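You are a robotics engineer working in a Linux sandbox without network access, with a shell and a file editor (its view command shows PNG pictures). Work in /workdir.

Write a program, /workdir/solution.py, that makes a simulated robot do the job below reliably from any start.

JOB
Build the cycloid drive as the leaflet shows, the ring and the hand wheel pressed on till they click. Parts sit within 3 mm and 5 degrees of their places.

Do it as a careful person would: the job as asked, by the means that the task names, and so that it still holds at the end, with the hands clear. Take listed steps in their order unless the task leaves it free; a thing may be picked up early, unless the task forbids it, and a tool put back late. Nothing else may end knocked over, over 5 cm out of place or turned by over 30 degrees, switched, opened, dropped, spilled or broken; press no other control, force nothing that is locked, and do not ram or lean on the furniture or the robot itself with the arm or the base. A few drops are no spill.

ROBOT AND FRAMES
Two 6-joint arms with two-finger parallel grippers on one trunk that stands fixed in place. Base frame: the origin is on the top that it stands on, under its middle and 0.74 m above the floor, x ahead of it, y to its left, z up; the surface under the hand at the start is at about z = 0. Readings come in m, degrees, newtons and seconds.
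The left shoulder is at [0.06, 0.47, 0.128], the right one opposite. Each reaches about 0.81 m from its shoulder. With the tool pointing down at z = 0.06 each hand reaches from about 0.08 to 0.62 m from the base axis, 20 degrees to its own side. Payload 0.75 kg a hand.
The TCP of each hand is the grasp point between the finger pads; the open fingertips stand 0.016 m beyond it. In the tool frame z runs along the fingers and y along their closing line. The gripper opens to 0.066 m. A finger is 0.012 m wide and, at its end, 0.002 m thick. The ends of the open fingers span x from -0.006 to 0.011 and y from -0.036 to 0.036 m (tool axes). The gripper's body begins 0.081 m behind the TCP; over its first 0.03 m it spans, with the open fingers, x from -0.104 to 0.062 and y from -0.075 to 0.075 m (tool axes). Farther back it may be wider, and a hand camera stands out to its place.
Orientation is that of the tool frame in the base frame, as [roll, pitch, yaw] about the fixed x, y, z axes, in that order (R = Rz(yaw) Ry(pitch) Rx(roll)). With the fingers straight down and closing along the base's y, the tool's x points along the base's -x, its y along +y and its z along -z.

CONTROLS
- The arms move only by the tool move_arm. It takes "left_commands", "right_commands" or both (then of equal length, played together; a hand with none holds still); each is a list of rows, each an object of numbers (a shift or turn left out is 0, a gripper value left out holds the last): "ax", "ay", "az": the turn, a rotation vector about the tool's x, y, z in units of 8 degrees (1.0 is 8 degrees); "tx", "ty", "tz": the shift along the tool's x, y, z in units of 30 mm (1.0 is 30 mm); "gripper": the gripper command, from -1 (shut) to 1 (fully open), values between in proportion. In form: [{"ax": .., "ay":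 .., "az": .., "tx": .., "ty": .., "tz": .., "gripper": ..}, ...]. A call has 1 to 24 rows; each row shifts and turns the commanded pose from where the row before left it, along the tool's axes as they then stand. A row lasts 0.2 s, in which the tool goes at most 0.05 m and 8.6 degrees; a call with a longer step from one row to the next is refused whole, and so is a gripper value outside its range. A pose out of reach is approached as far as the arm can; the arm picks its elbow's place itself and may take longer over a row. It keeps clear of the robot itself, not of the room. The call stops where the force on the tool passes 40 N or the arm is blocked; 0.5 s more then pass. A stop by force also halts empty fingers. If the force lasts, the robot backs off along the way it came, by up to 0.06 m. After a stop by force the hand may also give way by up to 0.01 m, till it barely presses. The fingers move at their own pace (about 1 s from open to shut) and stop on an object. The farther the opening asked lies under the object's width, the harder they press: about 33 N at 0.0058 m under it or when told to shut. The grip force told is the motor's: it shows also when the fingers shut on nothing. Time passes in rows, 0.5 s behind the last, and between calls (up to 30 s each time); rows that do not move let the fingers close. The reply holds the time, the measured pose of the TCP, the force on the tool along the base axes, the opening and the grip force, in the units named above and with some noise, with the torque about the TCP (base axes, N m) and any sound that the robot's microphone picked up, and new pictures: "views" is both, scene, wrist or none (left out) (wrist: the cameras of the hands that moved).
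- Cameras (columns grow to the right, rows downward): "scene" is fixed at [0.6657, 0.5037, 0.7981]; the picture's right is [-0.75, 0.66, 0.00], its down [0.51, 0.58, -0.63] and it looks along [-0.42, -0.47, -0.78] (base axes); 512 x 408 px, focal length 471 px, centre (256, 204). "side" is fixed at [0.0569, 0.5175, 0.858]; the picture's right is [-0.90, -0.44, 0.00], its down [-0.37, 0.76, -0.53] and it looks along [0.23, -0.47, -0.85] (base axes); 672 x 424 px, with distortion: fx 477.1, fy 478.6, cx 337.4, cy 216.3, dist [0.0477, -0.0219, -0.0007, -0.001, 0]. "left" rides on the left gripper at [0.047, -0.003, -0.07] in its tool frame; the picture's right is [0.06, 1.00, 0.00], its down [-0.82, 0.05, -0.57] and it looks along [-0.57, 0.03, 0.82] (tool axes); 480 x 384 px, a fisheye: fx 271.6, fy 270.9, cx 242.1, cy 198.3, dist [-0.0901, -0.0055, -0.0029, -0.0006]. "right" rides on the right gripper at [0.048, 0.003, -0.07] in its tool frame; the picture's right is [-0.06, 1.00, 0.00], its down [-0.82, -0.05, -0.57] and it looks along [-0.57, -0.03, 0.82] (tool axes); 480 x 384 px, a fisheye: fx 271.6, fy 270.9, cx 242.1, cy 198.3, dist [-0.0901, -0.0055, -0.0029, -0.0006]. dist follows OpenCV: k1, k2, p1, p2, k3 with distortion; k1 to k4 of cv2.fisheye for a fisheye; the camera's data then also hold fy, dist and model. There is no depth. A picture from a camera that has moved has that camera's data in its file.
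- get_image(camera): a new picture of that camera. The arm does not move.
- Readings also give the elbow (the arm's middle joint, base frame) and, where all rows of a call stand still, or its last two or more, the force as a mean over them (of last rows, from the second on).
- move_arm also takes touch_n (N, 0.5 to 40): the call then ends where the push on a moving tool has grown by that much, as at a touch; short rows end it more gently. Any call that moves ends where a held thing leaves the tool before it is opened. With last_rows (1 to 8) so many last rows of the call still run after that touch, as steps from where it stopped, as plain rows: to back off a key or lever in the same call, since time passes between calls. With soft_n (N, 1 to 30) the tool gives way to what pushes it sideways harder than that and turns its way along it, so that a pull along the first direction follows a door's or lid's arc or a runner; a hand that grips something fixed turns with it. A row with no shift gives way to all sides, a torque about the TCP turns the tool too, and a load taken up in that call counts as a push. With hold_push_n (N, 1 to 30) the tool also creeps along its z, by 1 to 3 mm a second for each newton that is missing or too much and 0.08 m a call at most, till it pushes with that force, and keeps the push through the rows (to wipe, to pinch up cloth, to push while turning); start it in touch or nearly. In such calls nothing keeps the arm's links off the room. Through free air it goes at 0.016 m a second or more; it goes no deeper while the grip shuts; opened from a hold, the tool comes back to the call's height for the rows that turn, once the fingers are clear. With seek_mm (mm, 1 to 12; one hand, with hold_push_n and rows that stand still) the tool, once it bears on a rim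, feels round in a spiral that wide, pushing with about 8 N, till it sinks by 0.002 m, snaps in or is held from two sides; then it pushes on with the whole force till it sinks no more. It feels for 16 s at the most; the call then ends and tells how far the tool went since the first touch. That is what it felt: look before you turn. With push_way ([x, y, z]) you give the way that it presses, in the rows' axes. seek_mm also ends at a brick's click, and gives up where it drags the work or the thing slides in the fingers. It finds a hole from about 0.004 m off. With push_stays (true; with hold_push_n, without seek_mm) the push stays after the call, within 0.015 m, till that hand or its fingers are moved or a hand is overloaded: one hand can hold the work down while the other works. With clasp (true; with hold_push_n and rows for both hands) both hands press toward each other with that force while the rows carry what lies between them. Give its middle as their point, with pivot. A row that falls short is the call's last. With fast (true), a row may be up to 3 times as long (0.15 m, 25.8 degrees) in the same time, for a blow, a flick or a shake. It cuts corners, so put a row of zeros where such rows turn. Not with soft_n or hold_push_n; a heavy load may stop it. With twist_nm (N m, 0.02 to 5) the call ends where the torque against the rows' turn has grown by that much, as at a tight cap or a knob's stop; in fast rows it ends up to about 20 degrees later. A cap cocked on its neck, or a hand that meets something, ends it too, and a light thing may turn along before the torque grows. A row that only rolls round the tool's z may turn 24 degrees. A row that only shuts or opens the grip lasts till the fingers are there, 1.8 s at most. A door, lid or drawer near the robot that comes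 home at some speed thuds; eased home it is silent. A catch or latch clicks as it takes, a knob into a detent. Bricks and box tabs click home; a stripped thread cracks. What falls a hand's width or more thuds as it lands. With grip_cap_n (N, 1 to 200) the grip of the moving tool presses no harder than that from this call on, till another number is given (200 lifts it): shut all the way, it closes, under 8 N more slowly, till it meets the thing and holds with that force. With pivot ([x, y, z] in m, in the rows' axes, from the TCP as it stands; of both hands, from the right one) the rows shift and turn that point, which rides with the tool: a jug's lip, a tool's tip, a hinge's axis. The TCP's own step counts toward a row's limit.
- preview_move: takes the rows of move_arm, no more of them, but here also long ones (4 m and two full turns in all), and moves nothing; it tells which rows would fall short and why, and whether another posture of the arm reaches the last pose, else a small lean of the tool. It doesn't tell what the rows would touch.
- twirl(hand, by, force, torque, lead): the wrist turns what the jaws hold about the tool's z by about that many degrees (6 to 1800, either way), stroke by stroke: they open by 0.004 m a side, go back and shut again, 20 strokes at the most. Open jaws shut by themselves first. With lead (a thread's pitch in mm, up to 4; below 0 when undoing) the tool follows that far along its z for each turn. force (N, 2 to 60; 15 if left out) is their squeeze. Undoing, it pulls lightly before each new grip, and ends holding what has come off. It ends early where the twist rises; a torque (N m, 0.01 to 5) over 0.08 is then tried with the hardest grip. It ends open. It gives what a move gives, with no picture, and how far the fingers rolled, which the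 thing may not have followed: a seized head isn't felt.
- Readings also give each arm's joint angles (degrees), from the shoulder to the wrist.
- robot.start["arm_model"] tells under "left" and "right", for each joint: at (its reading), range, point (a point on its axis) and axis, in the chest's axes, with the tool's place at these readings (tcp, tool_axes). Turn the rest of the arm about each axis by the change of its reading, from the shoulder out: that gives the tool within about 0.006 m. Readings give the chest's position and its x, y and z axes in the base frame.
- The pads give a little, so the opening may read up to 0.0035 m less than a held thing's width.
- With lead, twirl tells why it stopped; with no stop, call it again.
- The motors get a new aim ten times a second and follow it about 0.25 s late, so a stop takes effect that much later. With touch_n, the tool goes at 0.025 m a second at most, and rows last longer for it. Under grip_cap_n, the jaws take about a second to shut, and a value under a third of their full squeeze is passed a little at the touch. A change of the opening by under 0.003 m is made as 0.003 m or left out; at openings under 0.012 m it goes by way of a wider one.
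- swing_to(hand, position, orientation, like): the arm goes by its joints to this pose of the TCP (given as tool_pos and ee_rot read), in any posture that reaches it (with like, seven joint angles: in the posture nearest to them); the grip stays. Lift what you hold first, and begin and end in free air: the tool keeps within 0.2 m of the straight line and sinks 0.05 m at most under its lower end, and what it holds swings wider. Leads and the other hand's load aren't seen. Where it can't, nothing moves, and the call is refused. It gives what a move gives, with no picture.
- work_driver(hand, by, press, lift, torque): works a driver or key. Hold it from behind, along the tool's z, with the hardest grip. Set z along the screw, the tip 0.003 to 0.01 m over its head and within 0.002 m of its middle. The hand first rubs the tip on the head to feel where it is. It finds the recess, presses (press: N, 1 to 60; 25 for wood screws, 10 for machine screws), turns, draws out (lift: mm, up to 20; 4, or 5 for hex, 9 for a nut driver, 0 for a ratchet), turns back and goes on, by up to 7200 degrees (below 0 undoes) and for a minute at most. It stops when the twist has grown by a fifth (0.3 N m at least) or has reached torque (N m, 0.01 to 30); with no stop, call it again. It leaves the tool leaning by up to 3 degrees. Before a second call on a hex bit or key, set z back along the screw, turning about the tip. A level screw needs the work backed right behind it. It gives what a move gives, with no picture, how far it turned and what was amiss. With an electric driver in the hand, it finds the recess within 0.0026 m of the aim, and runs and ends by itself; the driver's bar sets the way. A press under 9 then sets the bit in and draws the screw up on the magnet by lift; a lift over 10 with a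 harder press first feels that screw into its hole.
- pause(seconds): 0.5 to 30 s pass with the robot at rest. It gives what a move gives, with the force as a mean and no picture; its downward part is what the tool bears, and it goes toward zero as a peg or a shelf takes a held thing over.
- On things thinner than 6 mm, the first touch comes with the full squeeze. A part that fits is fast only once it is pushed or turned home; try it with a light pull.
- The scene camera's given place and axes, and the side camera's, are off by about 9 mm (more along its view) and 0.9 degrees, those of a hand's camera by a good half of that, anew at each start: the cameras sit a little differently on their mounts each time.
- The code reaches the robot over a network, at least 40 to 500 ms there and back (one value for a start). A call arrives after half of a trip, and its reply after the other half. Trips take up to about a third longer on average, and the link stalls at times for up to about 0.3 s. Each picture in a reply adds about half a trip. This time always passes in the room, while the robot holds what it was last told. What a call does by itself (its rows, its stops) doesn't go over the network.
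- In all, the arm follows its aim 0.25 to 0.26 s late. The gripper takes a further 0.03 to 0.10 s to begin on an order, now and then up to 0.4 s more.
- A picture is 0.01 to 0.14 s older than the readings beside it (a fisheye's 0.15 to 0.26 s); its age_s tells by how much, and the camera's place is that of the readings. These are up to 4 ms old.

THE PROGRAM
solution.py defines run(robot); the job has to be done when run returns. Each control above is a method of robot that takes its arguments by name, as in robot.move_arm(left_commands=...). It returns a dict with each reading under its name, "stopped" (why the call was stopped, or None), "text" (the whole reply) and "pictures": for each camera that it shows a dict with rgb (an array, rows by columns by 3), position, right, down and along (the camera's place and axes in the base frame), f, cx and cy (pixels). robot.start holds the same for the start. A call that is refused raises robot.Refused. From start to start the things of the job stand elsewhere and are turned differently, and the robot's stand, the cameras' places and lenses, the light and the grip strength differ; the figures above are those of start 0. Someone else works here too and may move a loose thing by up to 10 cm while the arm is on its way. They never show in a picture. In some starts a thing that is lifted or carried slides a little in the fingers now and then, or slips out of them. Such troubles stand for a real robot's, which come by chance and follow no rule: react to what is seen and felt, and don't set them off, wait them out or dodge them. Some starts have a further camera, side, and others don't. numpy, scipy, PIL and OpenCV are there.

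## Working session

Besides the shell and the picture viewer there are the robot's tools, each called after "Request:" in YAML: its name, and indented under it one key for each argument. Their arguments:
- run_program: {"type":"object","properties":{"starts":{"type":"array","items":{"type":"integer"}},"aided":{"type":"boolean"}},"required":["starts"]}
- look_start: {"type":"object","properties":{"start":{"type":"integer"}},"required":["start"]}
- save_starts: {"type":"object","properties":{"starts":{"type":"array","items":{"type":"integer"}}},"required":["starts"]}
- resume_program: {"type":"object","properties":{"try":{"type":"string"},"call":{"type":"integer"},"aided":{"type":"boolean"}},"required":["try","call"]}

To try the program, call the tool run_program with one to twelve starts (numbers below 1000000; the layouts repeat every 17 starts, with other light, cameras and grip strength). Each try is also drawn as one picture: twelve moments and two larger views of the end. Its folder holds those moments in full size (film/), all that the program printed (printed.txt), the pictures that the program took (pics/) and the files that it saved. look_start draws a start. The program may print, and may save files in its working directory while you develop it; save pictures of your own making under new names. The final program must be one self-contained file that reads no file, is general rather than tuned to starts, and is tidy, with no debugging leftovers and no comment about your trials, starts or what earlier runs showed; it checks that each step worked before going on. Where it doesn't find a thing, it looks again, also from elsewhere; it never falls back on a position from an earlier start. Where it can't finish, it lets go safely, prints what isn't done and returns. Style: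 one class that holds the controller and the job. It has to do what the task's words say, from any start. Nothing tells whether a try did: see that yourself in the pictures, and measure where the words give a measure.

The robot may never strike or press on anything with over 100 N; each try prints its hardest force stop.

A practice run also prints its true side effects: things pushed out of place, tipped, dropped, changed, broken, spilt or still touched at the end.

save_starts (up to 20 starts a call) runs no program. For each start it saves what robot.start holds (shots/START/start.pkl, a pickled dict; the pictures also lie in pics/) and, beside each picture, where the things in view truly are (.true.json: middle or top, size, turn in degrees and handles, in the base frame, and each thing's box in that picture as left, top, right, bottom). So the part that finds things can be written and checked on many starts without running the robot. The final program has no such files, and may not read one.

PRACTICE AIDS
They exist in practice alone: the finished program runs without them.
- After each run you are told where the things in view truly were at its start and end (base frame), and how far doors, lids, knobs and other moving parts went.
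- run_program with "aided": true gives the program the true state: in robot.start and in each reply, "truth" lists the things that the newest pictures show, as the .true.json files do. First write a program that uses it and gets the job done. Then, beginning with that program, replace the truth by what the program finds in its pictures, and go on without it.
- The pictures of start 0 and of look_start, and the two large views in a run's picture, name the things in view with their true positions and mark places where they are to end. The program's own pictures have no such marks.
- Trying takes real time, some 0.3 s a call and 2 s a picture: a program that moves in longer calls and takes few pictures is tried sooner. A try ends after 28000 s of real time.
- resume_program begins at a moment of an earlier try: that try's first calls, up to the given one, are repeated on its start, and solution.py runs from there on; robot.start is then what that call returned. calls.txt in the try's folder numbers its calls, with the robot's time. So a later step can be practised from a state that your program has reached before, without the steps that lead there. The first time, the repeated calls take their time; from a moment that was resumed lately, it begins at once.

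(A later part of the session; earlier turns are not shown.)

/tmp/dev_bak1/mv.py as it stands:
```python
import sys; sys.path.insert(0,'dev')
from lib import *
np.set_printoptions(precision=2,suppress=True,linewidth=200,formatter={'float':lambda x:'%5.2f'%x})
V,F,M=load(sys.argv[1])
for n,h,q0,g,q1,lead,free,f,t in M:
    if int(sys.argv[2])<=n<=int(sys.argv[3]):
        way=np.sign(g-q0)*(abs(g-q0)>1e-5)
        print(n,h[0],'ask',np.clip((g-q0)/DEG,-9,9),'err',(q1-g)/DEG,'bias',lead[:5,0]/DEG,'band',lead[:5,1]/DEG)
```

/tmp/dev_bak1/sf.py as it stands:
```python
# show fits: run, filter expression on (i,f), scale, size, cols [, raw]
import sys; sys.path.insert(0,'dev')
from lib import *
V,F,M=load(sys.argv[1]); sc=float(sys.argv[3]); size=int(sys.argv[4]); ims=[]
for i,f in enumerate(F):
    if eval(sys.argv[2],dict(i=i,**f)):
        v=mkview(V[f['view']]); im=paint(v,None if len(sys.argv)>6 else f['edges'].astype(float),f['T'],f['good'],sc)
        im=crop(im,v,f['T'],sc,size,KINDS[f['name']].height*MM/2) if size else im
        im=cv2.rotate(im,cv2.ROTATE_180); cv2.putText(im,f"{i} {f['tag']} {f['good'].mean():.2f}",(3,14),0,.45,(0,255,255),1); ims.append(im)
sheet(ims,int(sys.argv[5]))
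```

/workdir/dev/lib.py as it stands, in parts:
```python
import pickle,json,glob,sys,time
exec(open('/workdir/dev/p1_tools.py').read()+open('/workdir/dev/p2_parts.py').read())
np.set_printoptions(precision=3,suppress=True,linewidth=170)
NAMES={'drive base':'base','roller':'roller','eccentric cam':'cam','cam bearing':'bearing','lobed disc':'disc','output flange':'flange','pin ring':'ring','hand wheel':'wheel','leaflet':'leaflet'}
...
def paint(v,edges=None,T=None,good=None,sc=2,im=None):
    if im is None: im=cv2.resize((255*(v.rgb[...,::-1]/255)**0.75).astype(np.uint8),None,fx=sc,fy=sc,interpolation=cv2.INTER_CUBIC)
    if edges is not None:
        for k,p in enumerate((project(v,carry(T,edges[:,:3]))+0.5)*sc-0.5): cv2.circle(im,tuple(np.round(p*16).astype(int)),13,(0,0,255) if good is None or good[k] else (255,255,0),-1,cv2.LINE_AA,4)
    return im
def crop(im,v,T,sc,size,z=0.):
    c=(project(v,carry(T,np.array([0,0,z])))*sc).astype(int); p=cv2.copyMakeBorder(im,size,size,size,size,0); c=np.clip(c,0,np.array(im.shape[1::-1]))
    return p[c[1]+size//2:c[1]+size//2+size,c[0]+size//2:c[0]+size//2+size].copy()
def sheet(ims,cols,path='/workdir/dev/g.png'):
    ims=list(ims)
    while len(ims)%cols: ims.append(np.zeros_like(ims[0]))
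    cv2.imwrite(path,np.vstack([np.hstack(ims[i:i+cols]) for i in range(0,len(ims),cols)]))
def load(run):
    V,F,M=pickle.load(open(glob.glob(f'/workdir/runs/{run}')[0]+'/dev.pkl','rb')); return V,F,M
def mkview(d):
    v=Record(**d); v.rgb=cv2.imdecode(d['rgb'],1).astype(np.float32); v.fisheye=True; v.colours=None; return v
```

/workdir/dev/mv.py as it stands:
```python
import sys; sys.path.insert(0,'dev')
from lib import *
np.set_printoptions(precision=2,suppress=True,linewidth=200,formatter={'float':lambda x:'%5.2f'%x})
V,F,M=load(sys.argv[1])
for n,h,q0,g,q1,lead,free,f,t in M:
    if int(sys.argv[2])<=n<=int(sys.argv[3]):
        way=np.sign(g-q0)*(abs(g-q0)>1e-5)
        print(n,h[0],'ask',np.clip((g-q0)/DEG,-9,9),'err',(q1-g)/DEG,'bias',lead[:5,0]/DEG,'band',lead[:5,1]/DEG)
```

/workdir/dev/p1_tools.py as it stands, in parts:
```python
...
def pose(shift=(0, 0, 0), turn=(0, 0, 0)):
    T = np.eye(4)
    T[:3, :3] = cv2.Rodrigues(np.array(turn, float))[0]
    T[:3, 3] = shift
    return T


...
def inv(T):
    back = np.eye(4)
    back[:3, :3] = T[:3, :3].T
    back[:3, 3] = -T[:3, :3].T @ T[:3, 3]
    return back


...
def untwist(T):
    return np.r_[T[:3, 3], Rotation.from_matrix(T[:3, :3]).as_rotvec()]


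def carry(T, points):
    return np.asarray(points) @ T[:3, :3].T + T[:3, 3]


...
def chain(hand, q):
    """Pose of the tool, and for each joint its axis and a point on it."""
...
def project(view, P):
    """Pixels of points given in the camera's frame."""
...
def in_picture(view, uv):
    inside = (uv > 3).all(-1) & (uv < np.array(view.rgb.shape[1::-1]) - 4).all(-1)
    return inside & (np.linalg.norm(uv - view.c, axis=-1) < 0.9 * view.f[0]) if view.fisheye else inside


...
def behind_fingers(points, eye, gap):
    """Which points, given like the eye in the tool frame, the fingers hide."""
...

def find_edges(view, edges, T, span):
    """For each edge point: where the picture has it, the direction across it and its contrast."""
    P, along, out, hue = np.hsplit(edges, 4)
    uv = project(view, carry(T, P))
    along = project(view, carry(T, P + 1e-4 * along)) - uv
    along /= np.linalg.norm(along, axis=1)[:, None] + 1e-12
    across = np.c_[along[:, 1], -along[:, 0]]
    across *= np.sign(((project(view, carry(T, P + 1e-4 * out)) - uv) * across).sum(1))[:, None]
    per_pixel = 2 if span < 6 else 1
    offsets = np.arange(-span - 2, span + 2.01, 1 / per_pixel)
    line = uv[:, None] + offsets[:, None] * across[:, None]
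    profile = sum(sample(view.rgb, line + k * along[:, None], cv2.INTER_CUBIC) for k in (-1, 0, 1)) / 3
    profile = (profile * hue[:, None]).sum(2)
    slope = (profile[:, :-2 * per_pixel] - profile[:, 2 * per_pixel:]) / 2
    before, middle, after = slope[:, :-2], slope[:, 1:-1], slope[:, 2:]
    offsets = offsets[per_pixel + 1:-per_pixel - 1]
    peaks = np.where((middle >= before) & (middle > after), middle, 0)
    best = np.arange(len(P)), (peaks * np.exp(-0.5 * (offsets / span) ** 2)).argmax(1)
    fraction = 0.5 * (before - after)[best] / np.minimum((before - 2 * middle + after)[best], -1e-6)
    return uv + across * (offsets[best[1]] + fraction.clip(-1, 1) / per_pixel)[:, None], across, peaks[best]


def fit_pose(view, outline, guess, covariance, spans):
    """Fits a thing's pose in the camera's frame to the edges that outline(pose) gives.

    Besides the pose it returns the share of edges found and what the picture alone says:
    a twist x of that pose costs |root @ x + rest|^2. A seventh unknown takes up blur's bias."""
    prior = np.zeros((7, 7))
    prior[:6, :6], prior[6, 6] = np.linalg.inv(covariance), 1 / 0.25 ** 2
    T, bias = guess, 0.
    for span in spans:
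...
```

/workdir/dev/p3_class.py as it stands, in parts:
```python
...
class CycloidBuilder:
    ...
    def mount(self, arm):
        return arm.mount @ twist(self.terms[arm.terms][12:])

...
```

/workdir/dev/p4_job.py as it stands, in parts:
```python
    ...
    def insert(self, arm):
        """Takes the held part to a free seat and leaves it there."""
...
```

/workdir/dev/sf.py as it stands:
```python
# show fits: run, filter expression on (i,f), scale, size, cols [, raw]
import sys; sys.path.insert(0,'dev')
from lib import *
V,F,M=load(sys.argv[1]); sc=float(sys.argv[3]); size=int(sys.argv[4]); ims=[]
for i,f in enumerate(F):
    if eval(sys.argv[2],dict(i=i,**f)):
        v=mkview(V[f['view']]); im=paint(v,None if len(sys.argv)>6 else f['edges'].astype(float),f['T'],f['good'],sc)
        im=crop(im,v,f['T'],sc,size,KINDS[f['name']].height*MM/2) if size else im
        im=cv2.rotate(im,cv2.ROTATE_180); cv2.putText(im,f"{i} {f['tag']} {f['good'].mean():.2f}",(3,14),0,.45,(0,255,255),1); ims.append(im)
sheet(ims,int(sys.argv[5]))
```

```bash
cd /workdir && python3 dev/mv.py 019_start105 592 605 | cut -c1-100;  python3 dev/mv.py 019_start105 627 635 | cut -c1-100; python3 dev/mv.py 019_start105 681 704 | cut -c1-190; head -c 600 dev/e[2-7].py
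```

```text
592 l ask [ 0.62  1.31  2.62 -0.53 -3.78  1.30] err [-0.10  0.14 -0.44  0.07  0.30 -0.36] bias [-0.0
593 l ask [ 0.00  0.00  0.00  0.18  0.28  0.17] err [-0.01 -0.06 -0.06 -0.14  0.26  0.20] bias [-0.0
595 l ask [ 0.00 -0.29  1.14  0.08 -1.61 -0.19] err [ 0.01  0.35 -0.21 -0.13  0.10 -0.03] bias [-0.0
596 l ask [ 0.00 -0.35  0.00  0.11  0.21  0.04] err [-0.03 -0.11  0.08 -0.00  0.07 -0.03] bias [-0.0
597 l ask [ 0.00  0.11  0.00  0.07 -0.18 -0.03] err [ 0.02 -0.10 -0.01 -0.09 -0.11  0.05] bias [-0.0
598 l ask [ 0.00  0.10  0.00  0.05  0.12 -0.02] err [-0.02 -0.02 -0.09  0.28  0.07 -0.01] bias [-0.0
599 l ask [ 0.00  0.02  0.00 -0.22  0.05 -0.03] err [-0.01 -0.08  0.08  0.21 -0.18  0.03] bias [-0.0
600 l ask [ 0.00  0.60  0.77 -0.20 -1.30 -0.03] err [ 0.04 -0.55 -0.10 -0.04  0.39  0.09] bias [-0.0
601 l ask [ 0.00  0.59  0.14 -0.07 -0.46 -0.01] err [-0.01 -0.54 -0.20  0.06  0.28  0.10] bias [-0.0
602 l ask [ 0.00  0.76  0.43 -0.02 -0.73 -0.12] err [-0.04 -0.96 -0.08  0.11  0.27 -0.03] bias [-0.0
603 l ask [ 0.00 -0.34 -0.43 -0.00  0.77 -0.00] err [ 0.04  0.16 -0.49  0.01  0.13 -0.01] bias [-0.0
604 l ask [ 0.00  0.31  0.00 -0.14  0.66  0.06] err [-0.01  0.35 -0.14  0.11  0.22 -0.03] bias [-0.0
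605 l ask [ 0.00 -0.35  0.00 -0.08 -0.02  0.01] err [ 0.02  0.14  0.06 -0.14 -0.02  0.17] bias [-0.0
627 l ask [ 0.00  0.09  0.73 -0.11 -0.04 -0.06] err [-0.06  0.19 -0.14  0.14 -0.06 -0.45] bias [-0.0
629 l ask [ 0.00  0.00  0.00  0.03  0.21  0.31] err [-0.02 -0.07  0.07 -0.02 -0.20 -0.03] bias [-0.0
630 l ask [ 0.00  0.00  0.00  0.06  0.12  0.00] err [-0.00  0.07 -0.16  0.26  0.05 -0.11] bias [-0.0
631 l ask [ 0.00  0.00  0.00 -0.25  0.15  0.11] err [-0.06 -0.04 -0.05 -0.07 -0.16 -0.07] bias [-0.0
632 l ask [ 0.00  0.00  0.00  0.22  0.24 -0.04] err [ 0.01 -0.02  0.06 -0.22 -0.28  0.06] bias [-0.0
633 l ask [ 0.00  0.00  0.00  0.19  0.20 -0.03] err [ 0.01 -0.03  0.10  0.13 -0.18 -0.06] bias [-0.0
634 l ask [ 0.00  0.55  0.83 -0.15 -1.40  0.09] err [ 0.01 -0.60 -0.10 -0.09  0.42 -0.05] bias [-0.0
635 l ask [ 0.00  0.81  0.33  0.06 -0.88  0.08] err [-0.04 -0.92 -0.14  0.03  0.48 -0.14] bias [-0.0
682 l ask [ 0.00  0.00  0.00 -0.24  0.06  0.05] err [-0.01  0.04 -0.07 -0.17  0.10  0.17] bias [-0.02 -1.32 -0.48 -0.01  0.06] band [ 0.23  1.15  0.50  0.10  0.16]
683 l ask [ 0.00  0.00  0.00  0.20 -0.01 -0.19] err [-0.01  0.00 -0.02  0.22 -0.00  0.04] bias [-0.02 -1.32 -0.48 -0.01  0.06] band [ 0.23  1.15  0.50  0.10  0.15]
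684 l ask [ 0.00  0.00  0.00 -0.20  0.03 -0.06] err [-0.01 -0.02 -0.01  0.19 -0.01 -0.16] bias [-0.02 -1.32 -0.48 -0.01  0.06] band [ 0.23  1.15  0.50  0.09  0.15]
685 l ask [ 0.00  0.00  0.00 -0.16  0.03  0.13] err [-0.00 -0.02 -0.03  0.16  0.02 -0.03] bias [-0.02 -1.32 -0.48 -0.02  0.06] band [ 0.23  1.15  0.50  0.10  0.15]
686 l ask [ 0.00  0.06  0.00 -0.16  0.01  0.03] err [ 0.03  0.02  0.07 -0.04  0.05  0.07] bias [-0.02 -1.32 -0.48 -0.02  0.06] band [ 0.23  1.15  0.50  0.10  0.15]
687 l ask [ 0.00  0.53  0.80 -0.04 -1.56 -0.01] err [-0.01 -0.59 -0.17  0.01  0.70  0.14] bias [-0.02 -1.32 -0.48 -0.02  0.06] band [ 0.23  1.15  0.50  0.10  0.15]
688 l ask [ 0.00  0.80  0.41  0.01 -1.15 -0.15] err [ 0.01 -0.80 -0.39 -0.04  0.64  0.17] bias [-0.02 -1.32 -0.48 -0.02  0.06] band [ 0.23  1.15  0.50  0.10  0.15]
689 l ask [ 0.00 -0.34 -0.43 -0.00  0.77 -0.00] err [ 0.00  0.12 -0.33  0.01  0.11  0.05] bias [-0.02 -1.32 -0.48 -0.02  0.06] band [ 0.23  1.15  0.50  0.10  0.15]
690 l ask [ 0.00  0.36  0.00 -0.18  0.23 -0.14] err [ 0.02  0.06 -0.08  0.01  0.22 -0.16] bias [-0.02 -1.32 -0.48 -0.02  0.06] band [ 0.23  1.15  0.50  0.10  0.15]
692 l ask [ 0.00  0.31 -0.52 -0.03  0.49  0.18] err [-0.04  0.36 -0.62  0.07  0.30  0.24] bias [-0.02 -1.33 -0.48 -0.02  0.05] band [ 0.23  1.15  0.50  0.10  0.15]
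693 l ask [ 0.00  0.00  0.00  0.03  0.44 -0.32] err [ 0.00 -0.08  0.14 -0.02 -0.13 -0.08] bias [-0.02 -1.38 -0.41 -0.02  0.04] band [ 0.23  1.11  0.43  0.10  0.14]
694 l ask [ 0.00  0.26  1.15  0.02 -1.83  0.09] err [ 0.07 -0.56 -0.12 -0.08  0.31  0.14] bias [-0.02 -1.37 -0.41 -0.02  0.05] band [ 0.23  1.11  0.43  0.10  0.14]
695 l ask [ 0.00  0.77  0.35 -0.08 -0.76 -0.01] err [ 0.05 -0.94 -0.05 -0.04  0.34  0.01] bias [-0.02 -1.37 -0.41 -0.02  0.05] band [ 0.23  1.11  0.43  0.10  0.14]
696 l ask [ 0.00 -0.33 -0.43  0.00  0.77 -0.01] err [ 0.00 -0.02  0.16  0.01 -0.23  0.07] bias [-0.02 -1.37 -0.41 -0.02  0.05] band [ 0.23  1.10  0.43  0.10  0.14]
699 l ask [ 0.00  0.98 -1.11 -0.11  1.39 -0.10] err [ 0.02  0.06 -0.19 -0.02  0.06 -0.15] bias [-0.02 -1.38 -0.41 -0.02  0.05] band [ 0.23  1.11  0.43  0.10  0.14]
700 l ask [ 0.00  0.00  0.00 -0.02  0.18  0.19] err [-0.00 -0.03  0.05  0.02 -0.20 -0.19] bias [-0.02 -1.39 -0.40 -0.02  0.04] band [ 0.23  1.11  0.41  0.10  0.14]
701 l ask [ 0.00  0.00  0.00 -0.02  0.15  0.18] err [ 0.00 -0.01 -0.00  0.03 -0.12  0.11] bias [-0.02 -1.39 -0.40 -0.02  0.05] band [ 0.23  1.11  0.41  0.10  0.15]
702 l ask [ 0.00  0.00  0.00 -0.04  0.12 -0.11] err [-0.01 -0.01  0.02  0.03 -0.13  0.10] bias [-0.02 -1.39 -0.40 -0.02  0.05] band [ 0.23  1.11  0.41  0.10  0.15]
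703 l ask [ 0.00  0.00  0.00 -0.01  0.11 -0.12] err [ 0.01 -0.00 -0.04  0.01 -0.07  0.12] bias [-0.02 -1.39 -0.40 -0.02  0.06] band [ 0.23  1.11  0.41  0.10  0.16]
704 l ask [ 0.00  0.53  0.83 -0.04 -1.31 -0.09] err [-0.06 -0.08  0.27 -0.22 -0.34 -0.08] bias [-0.02 -1.38 -0.40 -0.02  0.06] band [ 0.23  1.11  0.41  0.10  0.16]
==> dev/e2.py <==
def experiment(d):
    if not STATE: d.get_ready(); d.report(); d.checkpoint()
    for name in ['roller']*7+['cam','bearing','disc','flange']:
        kind=KINDS[name]
        if not d.seats(kind): continue
        for i in range(3):
            seats=d.seats(kind); things=[t for t in d.loose if t.kind is kind]
            plan=d.transfer(things,[d.base.T@s for s in seats],[d.base])
            if plan.cost==np.inf: d.say('NO PLAN',name); break
            d.say('PLAN',name,plan.arm.name,'%.1f'%plan.cost,show(plan.thing.T),'lean %.0f'%(180-tilt_of(plan.grasp)/DEG),'seat',plan.target)
         
==> dev/e3.py <==
def experiment(d):
    rb=d.robot; rng=np.random.default_rng(1); out=[]
    BAND=np.array([0.25,1.1,0.5,0.13,0.18,0.13])*DEG
    def euler(T): return [float(x) for x in Rotation.from_matrix(T[:3,:3]).as_euler('xyz',degrees=True)]
    for places in ({'left':(0.26,0.33,0.11),'right':(0.26,-0.01,0.11)},):
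        cmd={};q0={};off={}
        for h in HANDS:
            T=flat(*places[h][:2],(0.6 if h=='right' else -1.2),places[h][2])@DOWN
            r=rb.swing_to(hand=h,position=[float(x) for x in T[:3,3]],orientation=euler(T))
            log(r['text']); cmd[h]=T; q0[h]=joints_for(h,T); off[h]=n
==> dev/e4.py <==
def experiment(d):
    for a in d.arms:
        a.lead=np.zeros((6,2)); a.lead_doubt=np.array([np.diag([b/4,b/4])**2 for b in DEAD_BAND]); d.anchor(a)
    rb=d.robot
    def press(arm,seat):
        d.watch(arm); d.checkpoint()
        for n in (8,15,22,30):
            r=d.send(arm,[{'tx':0.}]*10,hold_push_n=n); d.say('press',n,r[arm.name+'_force'],r.get(arm.name+'_mean force'),show(inv(d.base.T@seat)@d.tool(arm)@arm.held.in_hand),list(r.keys()) if n==8 else '')
            d.lose_track(arm); d.check_hold(d.look(arm))
            if 'click' in d.heard: break
        d.heard=''
    d.press=pre
==> dev/e5.py <==
def experiment(d):
    arm=d.arms[0]; d.anchor(arm)
    def pressed(arm,f): d.say('press',f,d.robot.last[arm.name+'_force'],d.robot.last.get(arm.name+'_mean force'),arm.gap,d.robot.last[arm.name+'_finger_force'],(carry(inv(d.base.T)@d.tool(arm),TIP)*1e3).round(1))
    d.pressed=pressed
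    opts=[d.base.T@grasp((0,0,29.5,y*DEG),0) for y in range(30,390,60)]
    T=min(opts,key=lambda T:d.effort(arm,RING,T,[d.base]))
    d.drive(arm,[d.aim(arm,raised(d.tool(arm),0.04))])
    d.travel(arm,raised(T,0.045),0.057); d.see_base(d.look(arm),True)
    d.settle(arm,raised(T,0.012),level=1*MM); d.settle(ar
==> dev/e6.py <==
def experiment(d):
    arm=d.arms[1]; 
    for a in d.arms: d.anchor(a)
    T=flat(0.27,-0.01,0.5,0.13)@DOWN; d.travel(arm,T)
    def go(qs):
        rows=[]
        for q in qs: E=chain(arm.name,q)[0]; rows.append(row_between(arm.command,E)); arm.command=E
        d.send(arm,rows)
    for i in range(10): d.drive(arm,[d.aim(arm,raised(T,0.008*(-1)**i))],speed=0.004)
    out={}
    for rep in range(14):
      for v in ('now','noease','pre','pre1row','ramp'):
        d.drive(arm,[d.aim(arm,raised(T,0.006))],speed=0.01); d.drive(arm,[d.aim(arm,T)],speed=0.01)
        q0=arm.q; G=raised(chain(arm.
==> dev/e7.py <==
def experiment(d):
    arm=d.arms[1]; R=d.robot
    for a in d.arms: d.anchor(a)
    T=flat(0.27,-0.01,0.5,0.13)@DOWN; d.travel(arm,T)
    eul=Rotation.from_matrix(T[:3,:3]).as_euler('xyz',degrees=True).tolist()
    def home():
        t=R.t; d.note(R.swing_to(hand='right',position=T[:3,3].tolist(),orientation=eul,like=list(arm.joints))); return R.t-t
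    def probe():
        E=[]
        for i in range(3):
            d.send(arm,[{'tz':-1.},{'tz':0.},{'tz':0.},{'tz':0.},{'tz':0.5},{'tz':0.3},{'tz':0.2},{'tz':0.},{'tz':0.}])
            E.append(untwist(inv(T)@chain('right',arm.q)[0])/np.repea
```

```bash
cd /workdir && n=$(grep -n "PICK wheel" runs/019_start117/log.txt | tail -1 | cut -d: -f1); sed -n "$n,+40p" runs/019_start117/log.txt | grep -v "acc base" | sed -E 's/  +/ /g; s/\[ /[/g; s/ yaw / y/g; s/ tilt / t/g; s/ [0-9]+s\]/]/' | cut -c1-170; python3 dev/sf.py 019_start117 "name=='wheel' and tag=='held'" 3 380 4
```

```text
[661] PICK wheel right cost 0.0 [242.2 -70.3 0. ] y-9.9 t0.0 lean 0 to [396. -70. 41.]
[665] fit#192 acc wheel v148 0.98/96 d [0.29 -0.03 0.67 0.08 -0.01 1.34] [241.9 -70.3 0.7] y-9.9 t0.1 TRUE [244. -72. 0.] y-10.0 t0
[667] settle True 1 [-0.1 0.17 0.42] [0.07 0.23 -0.03]
[668] fit#193 acc wheel v149 0.97/96 d [-0.31 0.16 0.18 0. 0.03 -0.05] [241.8 -70.1 0.2] y-10.0 t0.0 TRUE [244. -72. 0.] y-10.0 t0
[671] settle True 3 [0.19 -0.27 -0.1 ] [-0.15 0.26 -0.17]
[672] lower hand push 5: [0.84 -0.08 -5. ] F [1.0, 1.9, 0.4] 
[673] settle True 1 [0.44 0.62 -0.01] [0.24 0.15 0.01]
[674] fit#194 acc wheel v150 0.97/96 d [0.05 -0.05 0.3 -0.01 0.05 -0.01] [242. -70.3 0.3] y-10.0 t0.0 TRUE [244. -72. 0.] y-10.0 t0
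[676] fit#195 held wheel v151 0.73/96 d [-0.17 0.1 -0.13 -0.16 -0.07 0.24] [241.9 -69.8 0.2] y-9.7 t0.2 TRUE [244. -72. 0.] y-10.0 t0
[677] picked True 0.0376
[680] fit#196 held wheel v152 0.67/94 d [0.12 -0. -0.09 -0.06 0. -0.06] [396.8 -69.5 65.8] y-89.1 t0.0 TRUE [399. -72. 66.] y-90.0 t0
[681] settle True 1 [0.35 0.77 0.12] [0.24 0.08 0.04]
[682] fit#198 held wheel v153 0.63/92 d [0.21 0. -0.21 -0.01 -0.7 -0.05] [396.4 -68.6 56.2] y-88.9 t0.4 TRUE [398. -71. 57.] y-89.0 t1
[687] settle False 5 [0.85 1.12 1.58] [0.13 -0.2 -0.13]
 TEXT 690 taken
[690] lower wheel push 5: [0.89 0.18 -1.31] F [0.6, 0.1, 4.6] TRUE [398. -69. 10.] y90.0 t1
 TEXT 692 taken
[692] lower wheel push 8: [1.94 0.51 -1.99] F [1.0, 1.9, 3.0] TRUE [398. -68. 10.] y90.0 t0
[695] settle True 2 [-0.16 0.55 1.38] [0.21 -0.4 -0.23]
[696] fit#200 held wheel v154 0.64/96 d [-0.6 -0.13 0.49 -0.65 -0.45 0.16] [395.5 -68.5 60.4] y-88.8 t11.7 TRUE [398. -72. 57.] y-90.0 t7
[701] settle False 5 [-0.7 0.24 0.53] [0.17 0.01 0.06]
 TEXT 703 taken
[703] lower wheel push 5: [1.7 0.34 -1.48] F [-0.1, -0.8, 2.7] TRUE [398. -69. 10.] y90.0 t1
 TEXT 705 taken
[705] lower wheel push 8: [2.05 0.43 -1.59] F [-1.4, -1.8, 4.4] TRUE [398. -68. 10.] y90.0 t1
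[708] settle True 2 [0.69 0.01 0.01] [-0.36 -0.44 -0.04]
[709] fit#202 held wheel v155 0.53/96 d [0.17 -0.04 -0.15 0.04 -0.83 -0.23] [396.3 -69.1 56.1] y-89.2 t1.3 TRUE [398. -70. 48.] y-90.0 t19
[714] settle False 5 [0.13 0.62 1.39] [-0.21 -0.44 0.09]
 TEXT 717 taken
[717] lower wheel push 5: [0.73 0.67 -1. ] F [0.2, 0.0, 0.7] TRUE [398. -69. 10.] y92.0 t1
 TEXT 719 taken
[719] lower wheel push 8: [1.66 0.93 -1.21] F [0.0, 1.4, 6.7] TRUE [398. -68. 10.] y92.0 t0
[722] settle True 2 [-0.41 -0.04 0.4 ] [-0.37 0.17 -0.02]
[723] fit#204 held wheel v156 0.51/96 d [0.14 0.01 0. 0.29 -1.66 -0.15] [395.9 -69.3 55.9] y-89.1 t2.2 TRUE [398. -71. 48.] y-90.0 t21
[728] settle False 5 [0.71 1.34 0.22] [-0.02 -0.32 -0.02]
 TEXT 730 taken
```

View /workdir/dev/g.png

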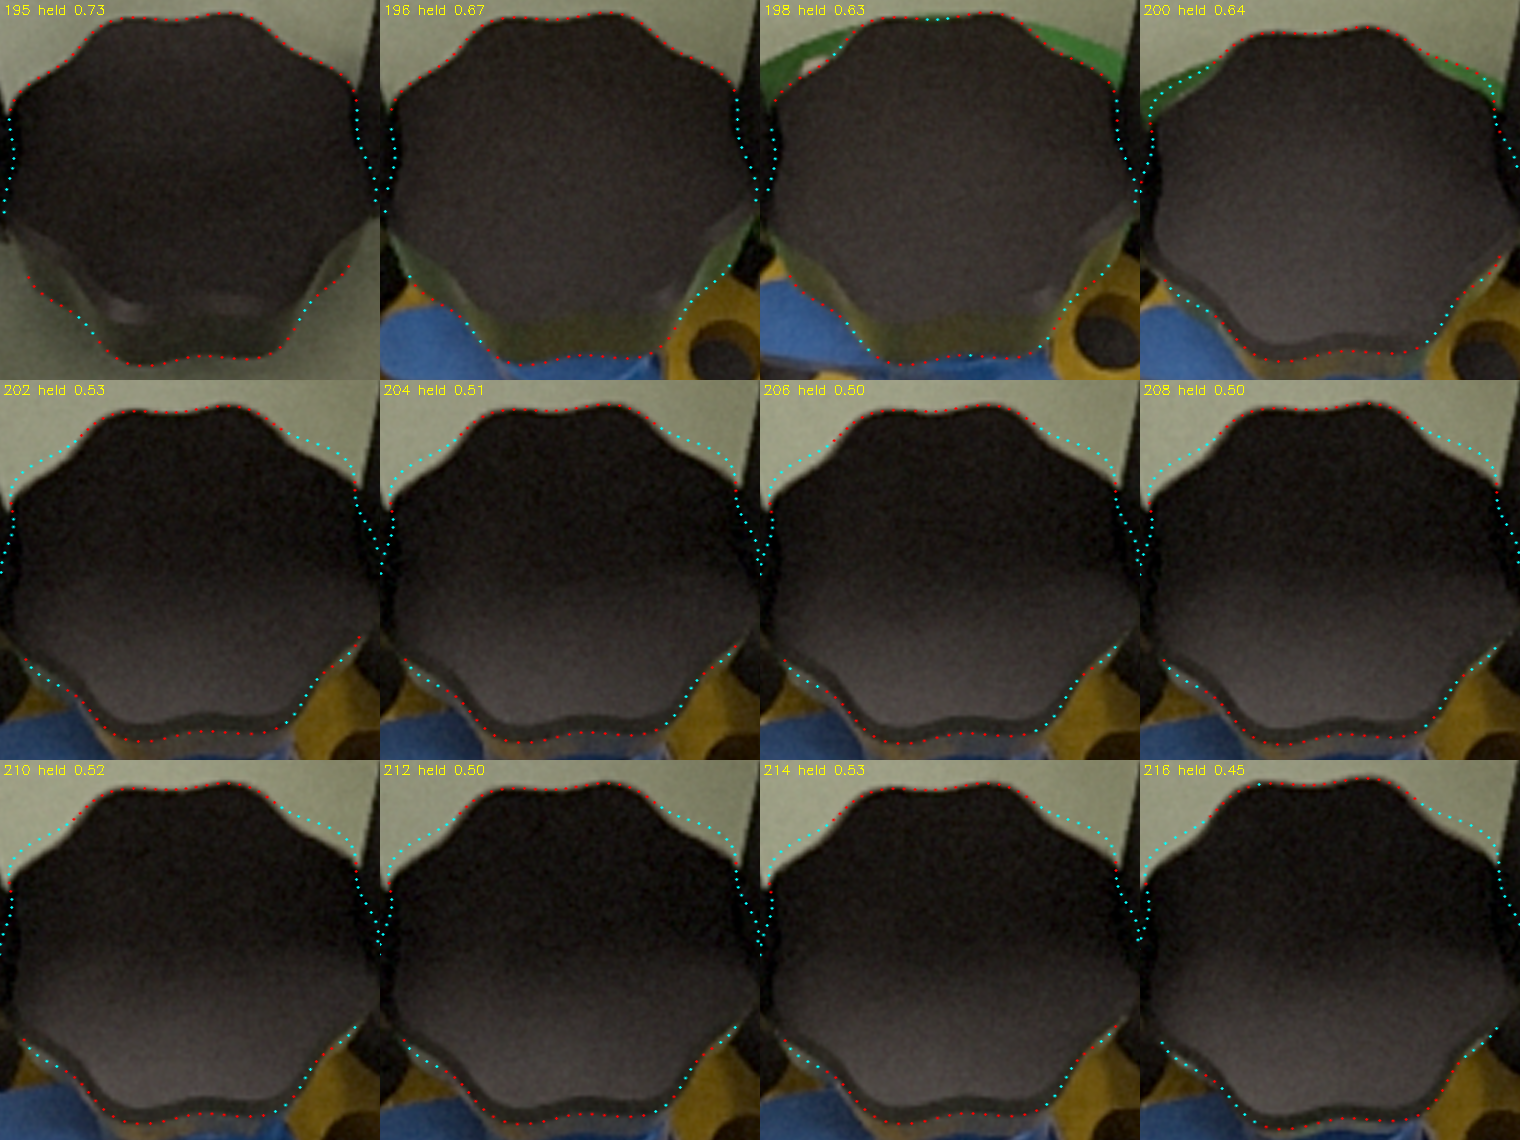

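```bash
cd /workdir && grep -l "left the tool" runs/*/log.txt | while read f; do echo "== $f"; grep -n -B3 -A1 "STOPPED.*left the tool" $f | sed -E 's/  +/ /g; s/\[ /[/g; s/ yaw / y/g; s/ tilt / t/g' | cut -c1-175; done; grep -c "STOPPED" runs/01[789]*/log.txt | grep -v ":0"
```

```text
== runs/018_start105/log.txt
174-[297 525s] fit#81 acc roller v74 0.74/47 d [-0.07 -0.32 0.01 0.01 -0. 2.58] [-4.1 77.7 0. ] y4.3 t0.0 TRUE [0. 77. 0.] y-74.0 t0
175-[299 527s] fit#82 held roller v75 0.72/53 d [-0.01 0.18 0.52 0.3 -0.05 0. ] [-4. 78. 0.5] y0.0 t0.3 TRUE [0. 77. 0.] y-74.0 t0
176-[300 529s] picked True 0.0148
177: STOPPED 301 stopped in row 9 (left hand): the held thing left the tool; the commanded pose is now the measured one
178- TEXT 301 stopped in row 9 (left hand): the held thing left the tool; the commanded pose is now the measured one
== runs/018_start107/log.txt
54-[141 268s] fit#30 acc roller v41 0.79/47 d [0.02 -0.05 -0.03 0. 0.03 0.07] [213.5 228.1 -0. ] y-2.3 t0.0 TRUE [205. 231. 0.] y-78.0 t0
55-[143 270s] fit#31 held roller v42 0.55/53 d [-0.07 -0.05 0.19 0.35 0.15 0. ] [213.4 228. 0.2] y0.0 t0.4 TRUE [205. 231. 0.] y-78.0 t0
56-[144 273s] picked True 0.0146
57: STOPPED 145 stopped in row 6 (left hand): the held thing left the tool; the commanded pose is now the measured one
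58- TEXT 145 stopped in row 6 (left hand): the held thing left the tool; the commanded pose is now the measured one
== runs/018_start111/log.txt
222-[376 660s] fit#103 acc bearing v91 0.99/104 d [-0.05 -0.13 0.11 0.05 -0.04 -1.82] [349.4 -159.3 0.1] y-0.8 t0.1 TRUE [349. -156. 0.] y41.0 t0
223-[378 662s] fit#104 held bearing v92 1.00/104 d [0.02 0.01 0.02 0.63 -0.38 0. ] [349.2 -159.2 0.1] y-0.0 t0.8 TRUE [349. -156. 0.] y41.0 t0
224-[379 665s] picked True 0.0308
225: STOPPED 380 stopped in row 5 (right hand): the held thing left the tool; the commanded pose is now the measured one
226- TEXT 380 heard: thud
== runs/019_start121/log.txt
53-[138 299s] fit#29 acc roller v39 0.89/47 d [-0.28 -0.2 0.51 -0.02 -0.08 0.79] [177. 130.9 0.5] y-3.5 t0.1 TRUE [175. 131. 0.] y127.0 t0
54-[140 302s] fit#30 held roller v40 0.78/54 d [-0.05 0.09 0.33 0.3 -0.94 -0. ] [176.9 131.2 0.6] y-0.0 t1.0 TRUE [175. 131. 0.] y127.0 t0
55-[141 305s] picked True 0.015
56: STOPPED 142 stopped in row 7 (left hand): the held thing left the tool; the commanded pose is now the measured one
57- TEXT 142 stopped in row 7 (left hand): the held thing left the tool; the commanded pose is now the measured one
runs/017_start3/log.txt:1
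runs/017_start4/log.txt:1
runs/017_start5/log.txt:1
runs/017_start7/log.txt:1
runs/018_start105/log.txt:1
runs/018_start107/log.txt:1
runs/018_start111/log.txt:1
runs/019_start121/log.txt:1
```

```bash
cd /workdir && grep -h "STOPPED" runs/017_start[3457]/log.txt | cut -c1-200; cat > dev/slips.py <<'E'
import sys; sys.path.insert(0,'dev')
from lib import *
for run,n,name in (('018_start105',301,'roller'),('018_start107',145,'roller'),('018_start111',380,'bearing'),('019_start121',142,'roller')):
    V,F,M=load(run)
    for m in M:
        if m[0] in (n-1,n): print(run,m[0],'from',chain(m[1],m[2])[0][:3,3]*1e3,'goal',chain(m[1],m[3])[0][:3,3]*1e3,'end',chain(m[1],m[4])[0][:3,3]*1e3)
    old={tuple(t['centre']) for v in V if v['call']<n for t in v['truth'] if NAMES.get(t['name'])==name}
    new={(tuple(t['centre']),t['tilt']) for v in V if n<v['call']<n+70 for t in v['truth'] if NAMES.get(t['name'])==name and tuple(t['centre']) not in old}
    print('   new',list(new)[:6],'base',[t['centre'] for v in V if v['call']<n for t in v['truth'] if t['name']=='drive base'][-1])
E
python3 dev/slips.py
```

```text
  STOPPED 36 stopped in row 6 (right hand): the arm was blocked (upper arm on something outside); the commanded pose is now the measured one
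  STOPPED 39 stopped in row 3 (right hand): the arm was blocked; the commanded pose is now the measured one
  STOPPED 36 stopped in row 2 (right hand): the arm was blocked (upper arm on something outside); the commanded pose is now the measured one
  STOPPED 33 stopped in row 8 (right hand): the arm was blocked (upper arm on something outside); the commanded pose is now the measured one
018_start105 300 from [ 6.6 86.4 22.1] goal [ 5.473 86.755 67.154] end [ 5.  86.7 66.8]
018_start105 301 from [ 5.  86.7 66.8] goal [406.974  37.618  70.375] end [291.3  12.6  75. ]
   new [((0.184, -0.001, 0.009), 0), ((0.184, -0.002, 0.009), 0), ((0.41, 0.023, 0.057), 1)] base [0.362, 0.028, 0.018]
018_start107 144 from [211.  240.4  22.3] goal [211.933 240.832  67.295] end [212.7 240.3  66.1]
018_start107 145 from [212.7 240.3  66.1] goal [232.603 112.251  69.195] end [233.6 112.8  68.2]
   new [((0.222, 0.142, 0.009), 0), ((0.178, 0.051, 0.019), 0), ((0.225, 0.103, 0.049), 2), ((0.319, 0.019, 0.009), 0), ((0.226, 0.103, 0.019), 0), ((0.19, 0.088, 0.019), 0)] base [0.223, 0.058, 0.018]
018_start111 379 from [ 350.1 -151.1   19.2] goal [ 350.091 -150.988   64.182] end [ 349.9 -152.1   65.1]
018_start111 380 from [ 349.9 -152.1   65.1] goal [198.16  -37.515  82.881] end [ 312.7 -115.2  118.5]
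   new [((0.346, -0.158, 0.005), 0), ((0.198, -0.045, 0.068), 1)] base [0.198, -0.041, 0.018]
019_start121 141 from [180.7 134.   22.5] goal [180.679 134.028  67.4  ] end [180.5 134.1  67.2]
019_start121 142 from [180.5 134.1  67.2] goal [338.727   3.537  69.367] end [277.6  40.4  73.6]
   new [((0.334, -0.002, 0.019), 0), ((0.345, -0.039, 0.049), 2), ((0.235, -0.102, 0.009), 0), ((0.347, -0.039, 0.06), 1), ((0.335, -0.002, 0.049), 0), ((0.202, 0.072, 0.008), 90)] base [0.378, -0.01, 0.018]
```

```bash
cd /workdir && cat > dev/t3.py <<'E'
import sys; sys.path.insert(0,'dev')
from lib import *
V,F,M=load('019_start121'); ims=[]; P=np.array([0.204,0.072,0.008]); seen=[]
for i,d in enumerate(V):
    if d['call']>142:
        v=mkview(d); p=carry(inv(v.T),P); uv=project(v,p)
        if p[2]>0 and in_picture(v,uv) and not behind_fingers(carry(v.mount,p[None]),v.mount[:3,3],v.gap)[0] and all(np.linalg.norm(v.T[:3,3]-s)>0.03 for s in seen):
            seen.append(v.T[:3,3]); im=crop(paint(v,sc=4),v,inv(v.T)@pose(P),4,300); cv2.putText(im,f'{i} {np.linalg.norm(p)*1e3:.0f}',(3,14),0,.5,(0,0,255),1); ims.append(im)
sheet(ims[:15],5); print(len(ims))
E
python3 dev/t3.py
```

```text
19
```

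View /workdir/dev/g.png

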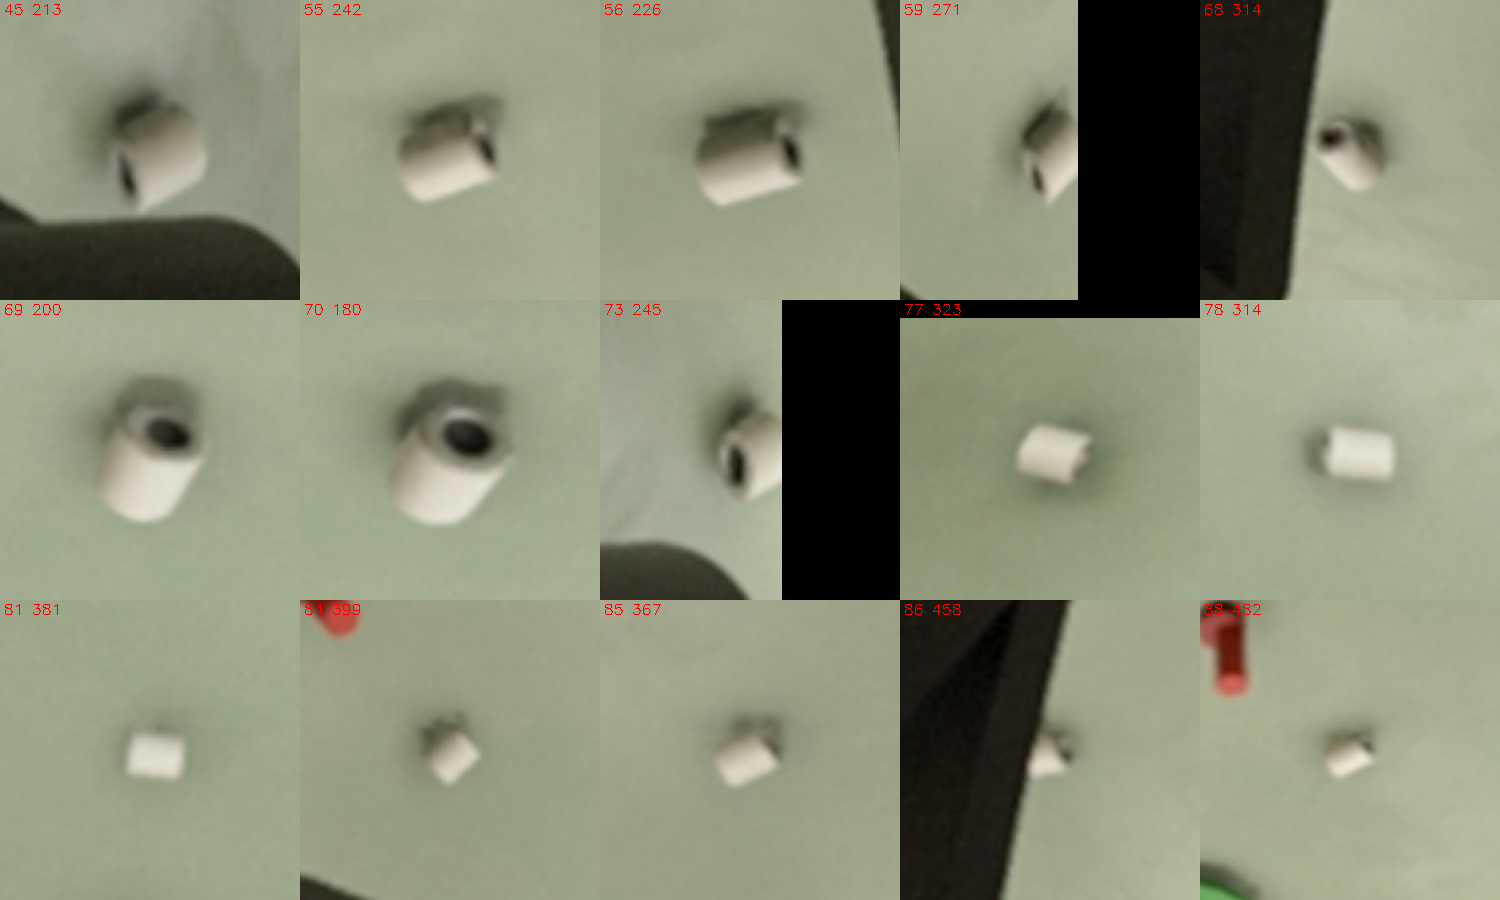

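```bash
cd /workdir && cat > dev/t4.py <<'E'
import sys,collections; sys.path.insert(0,'dev')
import lib
from lib import *
import inspect
src=open('dev/p1_tools.py').read(); a=src.index('def find_edges'); b=src.index('def fit_pose')
def variant(w):
    s=src[a:b].replace("    before, middle, after","    slope = np.maximum(slope, -%s * slope)\n    before, middle, after"%w); exec(s,vars(lib))
R=collections.defaultdict(list)
for run in ('019_start102','019_start103','019_start113','019_start114','019_start116','019_start118','018_start107','018_start109'):
    V,F,M=load(run)
    for f in F[::2]:
        if f['tag']=='insp': continue
        v=mkview(V[f['view']]); e=f['edges'].astype(float); out=[]
        for w,off in ((0,0),(0.5,0),(0,1),(0.5,1)):
            variant(w)
            g=f['guess']@pose((0.012*off,0,0))
            r=lib.fit_pose(v,lambda T:e,g,f['cov'],(6,4,3,2,2)); out.append(r)
        d=untwist(inv(out[0].T)@out[1].T)
        R[f['name'],f['tag']].append([r.share for r in out]+[np.hypot(*d[:2])*1e3,abs(d[2])*1e3])
for k,v in R.items():
    A=np.array(v); print(k,len(A),'share p5/med old',np.percentile(A[:,0],[2,50]).round(2),'new',np.percentile(A[:,1],[2,50]).round(2),'wrong p50/p95 old',np.percentile(A[:,2],[50,95]).round(2),'new',np.percentile(A[:,3],[50,95]).round(2),'move',np.percentile(A[:,4],[50,98]).round(2))
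E
python3 dev/t4.py; grep -h -A12 "TROUBLE" runs/019*/log.txt | grep "^Trouble\|Trouble:" | sort | uniq -c
```

```text
('base', 'acc') 298 share p5/med old [0.61 0.84] new [0.66 0.85] wrong p50/p95 old [0.27 0.41] new [0.29 0.43] move [0.02 0.16]
('roller', 'acc') 118 share p5/med old [0.5  0.91] new [0.51 0.91] wrong p50/p95 old [0.15 0.22] new [0.15 0.26] move [0.   0.07]
('roller', 'held') 88 share p5/med old [0.4  0.73] new [0.53 0.8 ] wrong p50/p95 old [0.12 0.2 ] new [0.17 0.28] move [0.01 0.26]
('cam', 'acc') 12 share p5/med old [0.75 0.87] new [0.75 0.87] wrong p50/p95 old [0.14 0.27] new [0.13 0.31] move [0.   0.01]
('cam', 'held') 11 share p5/med old [0.76 0.88] new [0.76 0.88] wrong p50/p95 old [0.04 0.25] new [0.09 0.28] move [0.   0.01]
('bearing', 'acc') 10 share p5/med old [0.23 1.  ] new [0.23 1.  ] wrong p50/p95 old [0.03 0.04] new [0.04 0.07] move [0. 0.]
('bearing', 'held') 12 share p5/med old [0.77 1.  ] new [0.78 1.  ] wrong p50/p95 old [0.03 0.05] new [0.04 0.09] move [0. 0.]
('disc', 'acc') 12 share p5/med old [0.88 0.93] new [0.88 0.93] wrong p50/p95 old [0.04 0.05] new [0.08 0.12] move [0.   0.01]
('disc', 'held') 18 share p5/med old [0.88 0.89] new [0.88 0.91] wrong p50/p95 old [0.05 0.06] new [0.08 0.11] move [0. 0.]
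('flange', 'acc') 12 share p5/med old [0.67 0.84] new [0.7  0.85] wrong p50/p95 old [0.06 0.23] new [0.06 0.16] move [0.   0.02]
('flange', 'held') 11 share p5/med old [0.63 0.73] new [0.65 0.76] wrong p50/p95 old [0.06 0.08] new [0.1  0.14] move [0.01 0.02]
('ring', 'acc') 8 share p5/med old [0.86 0.88] new [0.86 0.88] wrong p50/p95 old [0.06 0.09] new [0.08 0.11] move [0. 0.]
('ring', 'held') 12 share p5/med old [0.79 0.84] new [0.81 0.85] wrong p50/p95 old [0.08 0.1 ] new [0.09 0.12] move [0.01 0.03]
('wheel', 'acc') 10 share p5/med old [0.76 0.86] new [0.79 0.88] wrong p50/p95 old [0.12 0.2 ] new [0.13 0.21] move [0.   0.01]
('wheel', 'held') 12 share p5/med old [0.5  0.69] new [0.58 0.76] wrong p50/p95 old [0.13 0.21] new [0.15 0.23] move [0.06 0.32]
      4 <run_path>.Trouble: the base is not where it was
      4 <run_path>.Trouble: the cam is out of reach
      1 <run_path>.Trouble: the left arm was stopped: stopped in row 7 (left hand): the held thing left the tool; the commanded pose is now the measured one
```

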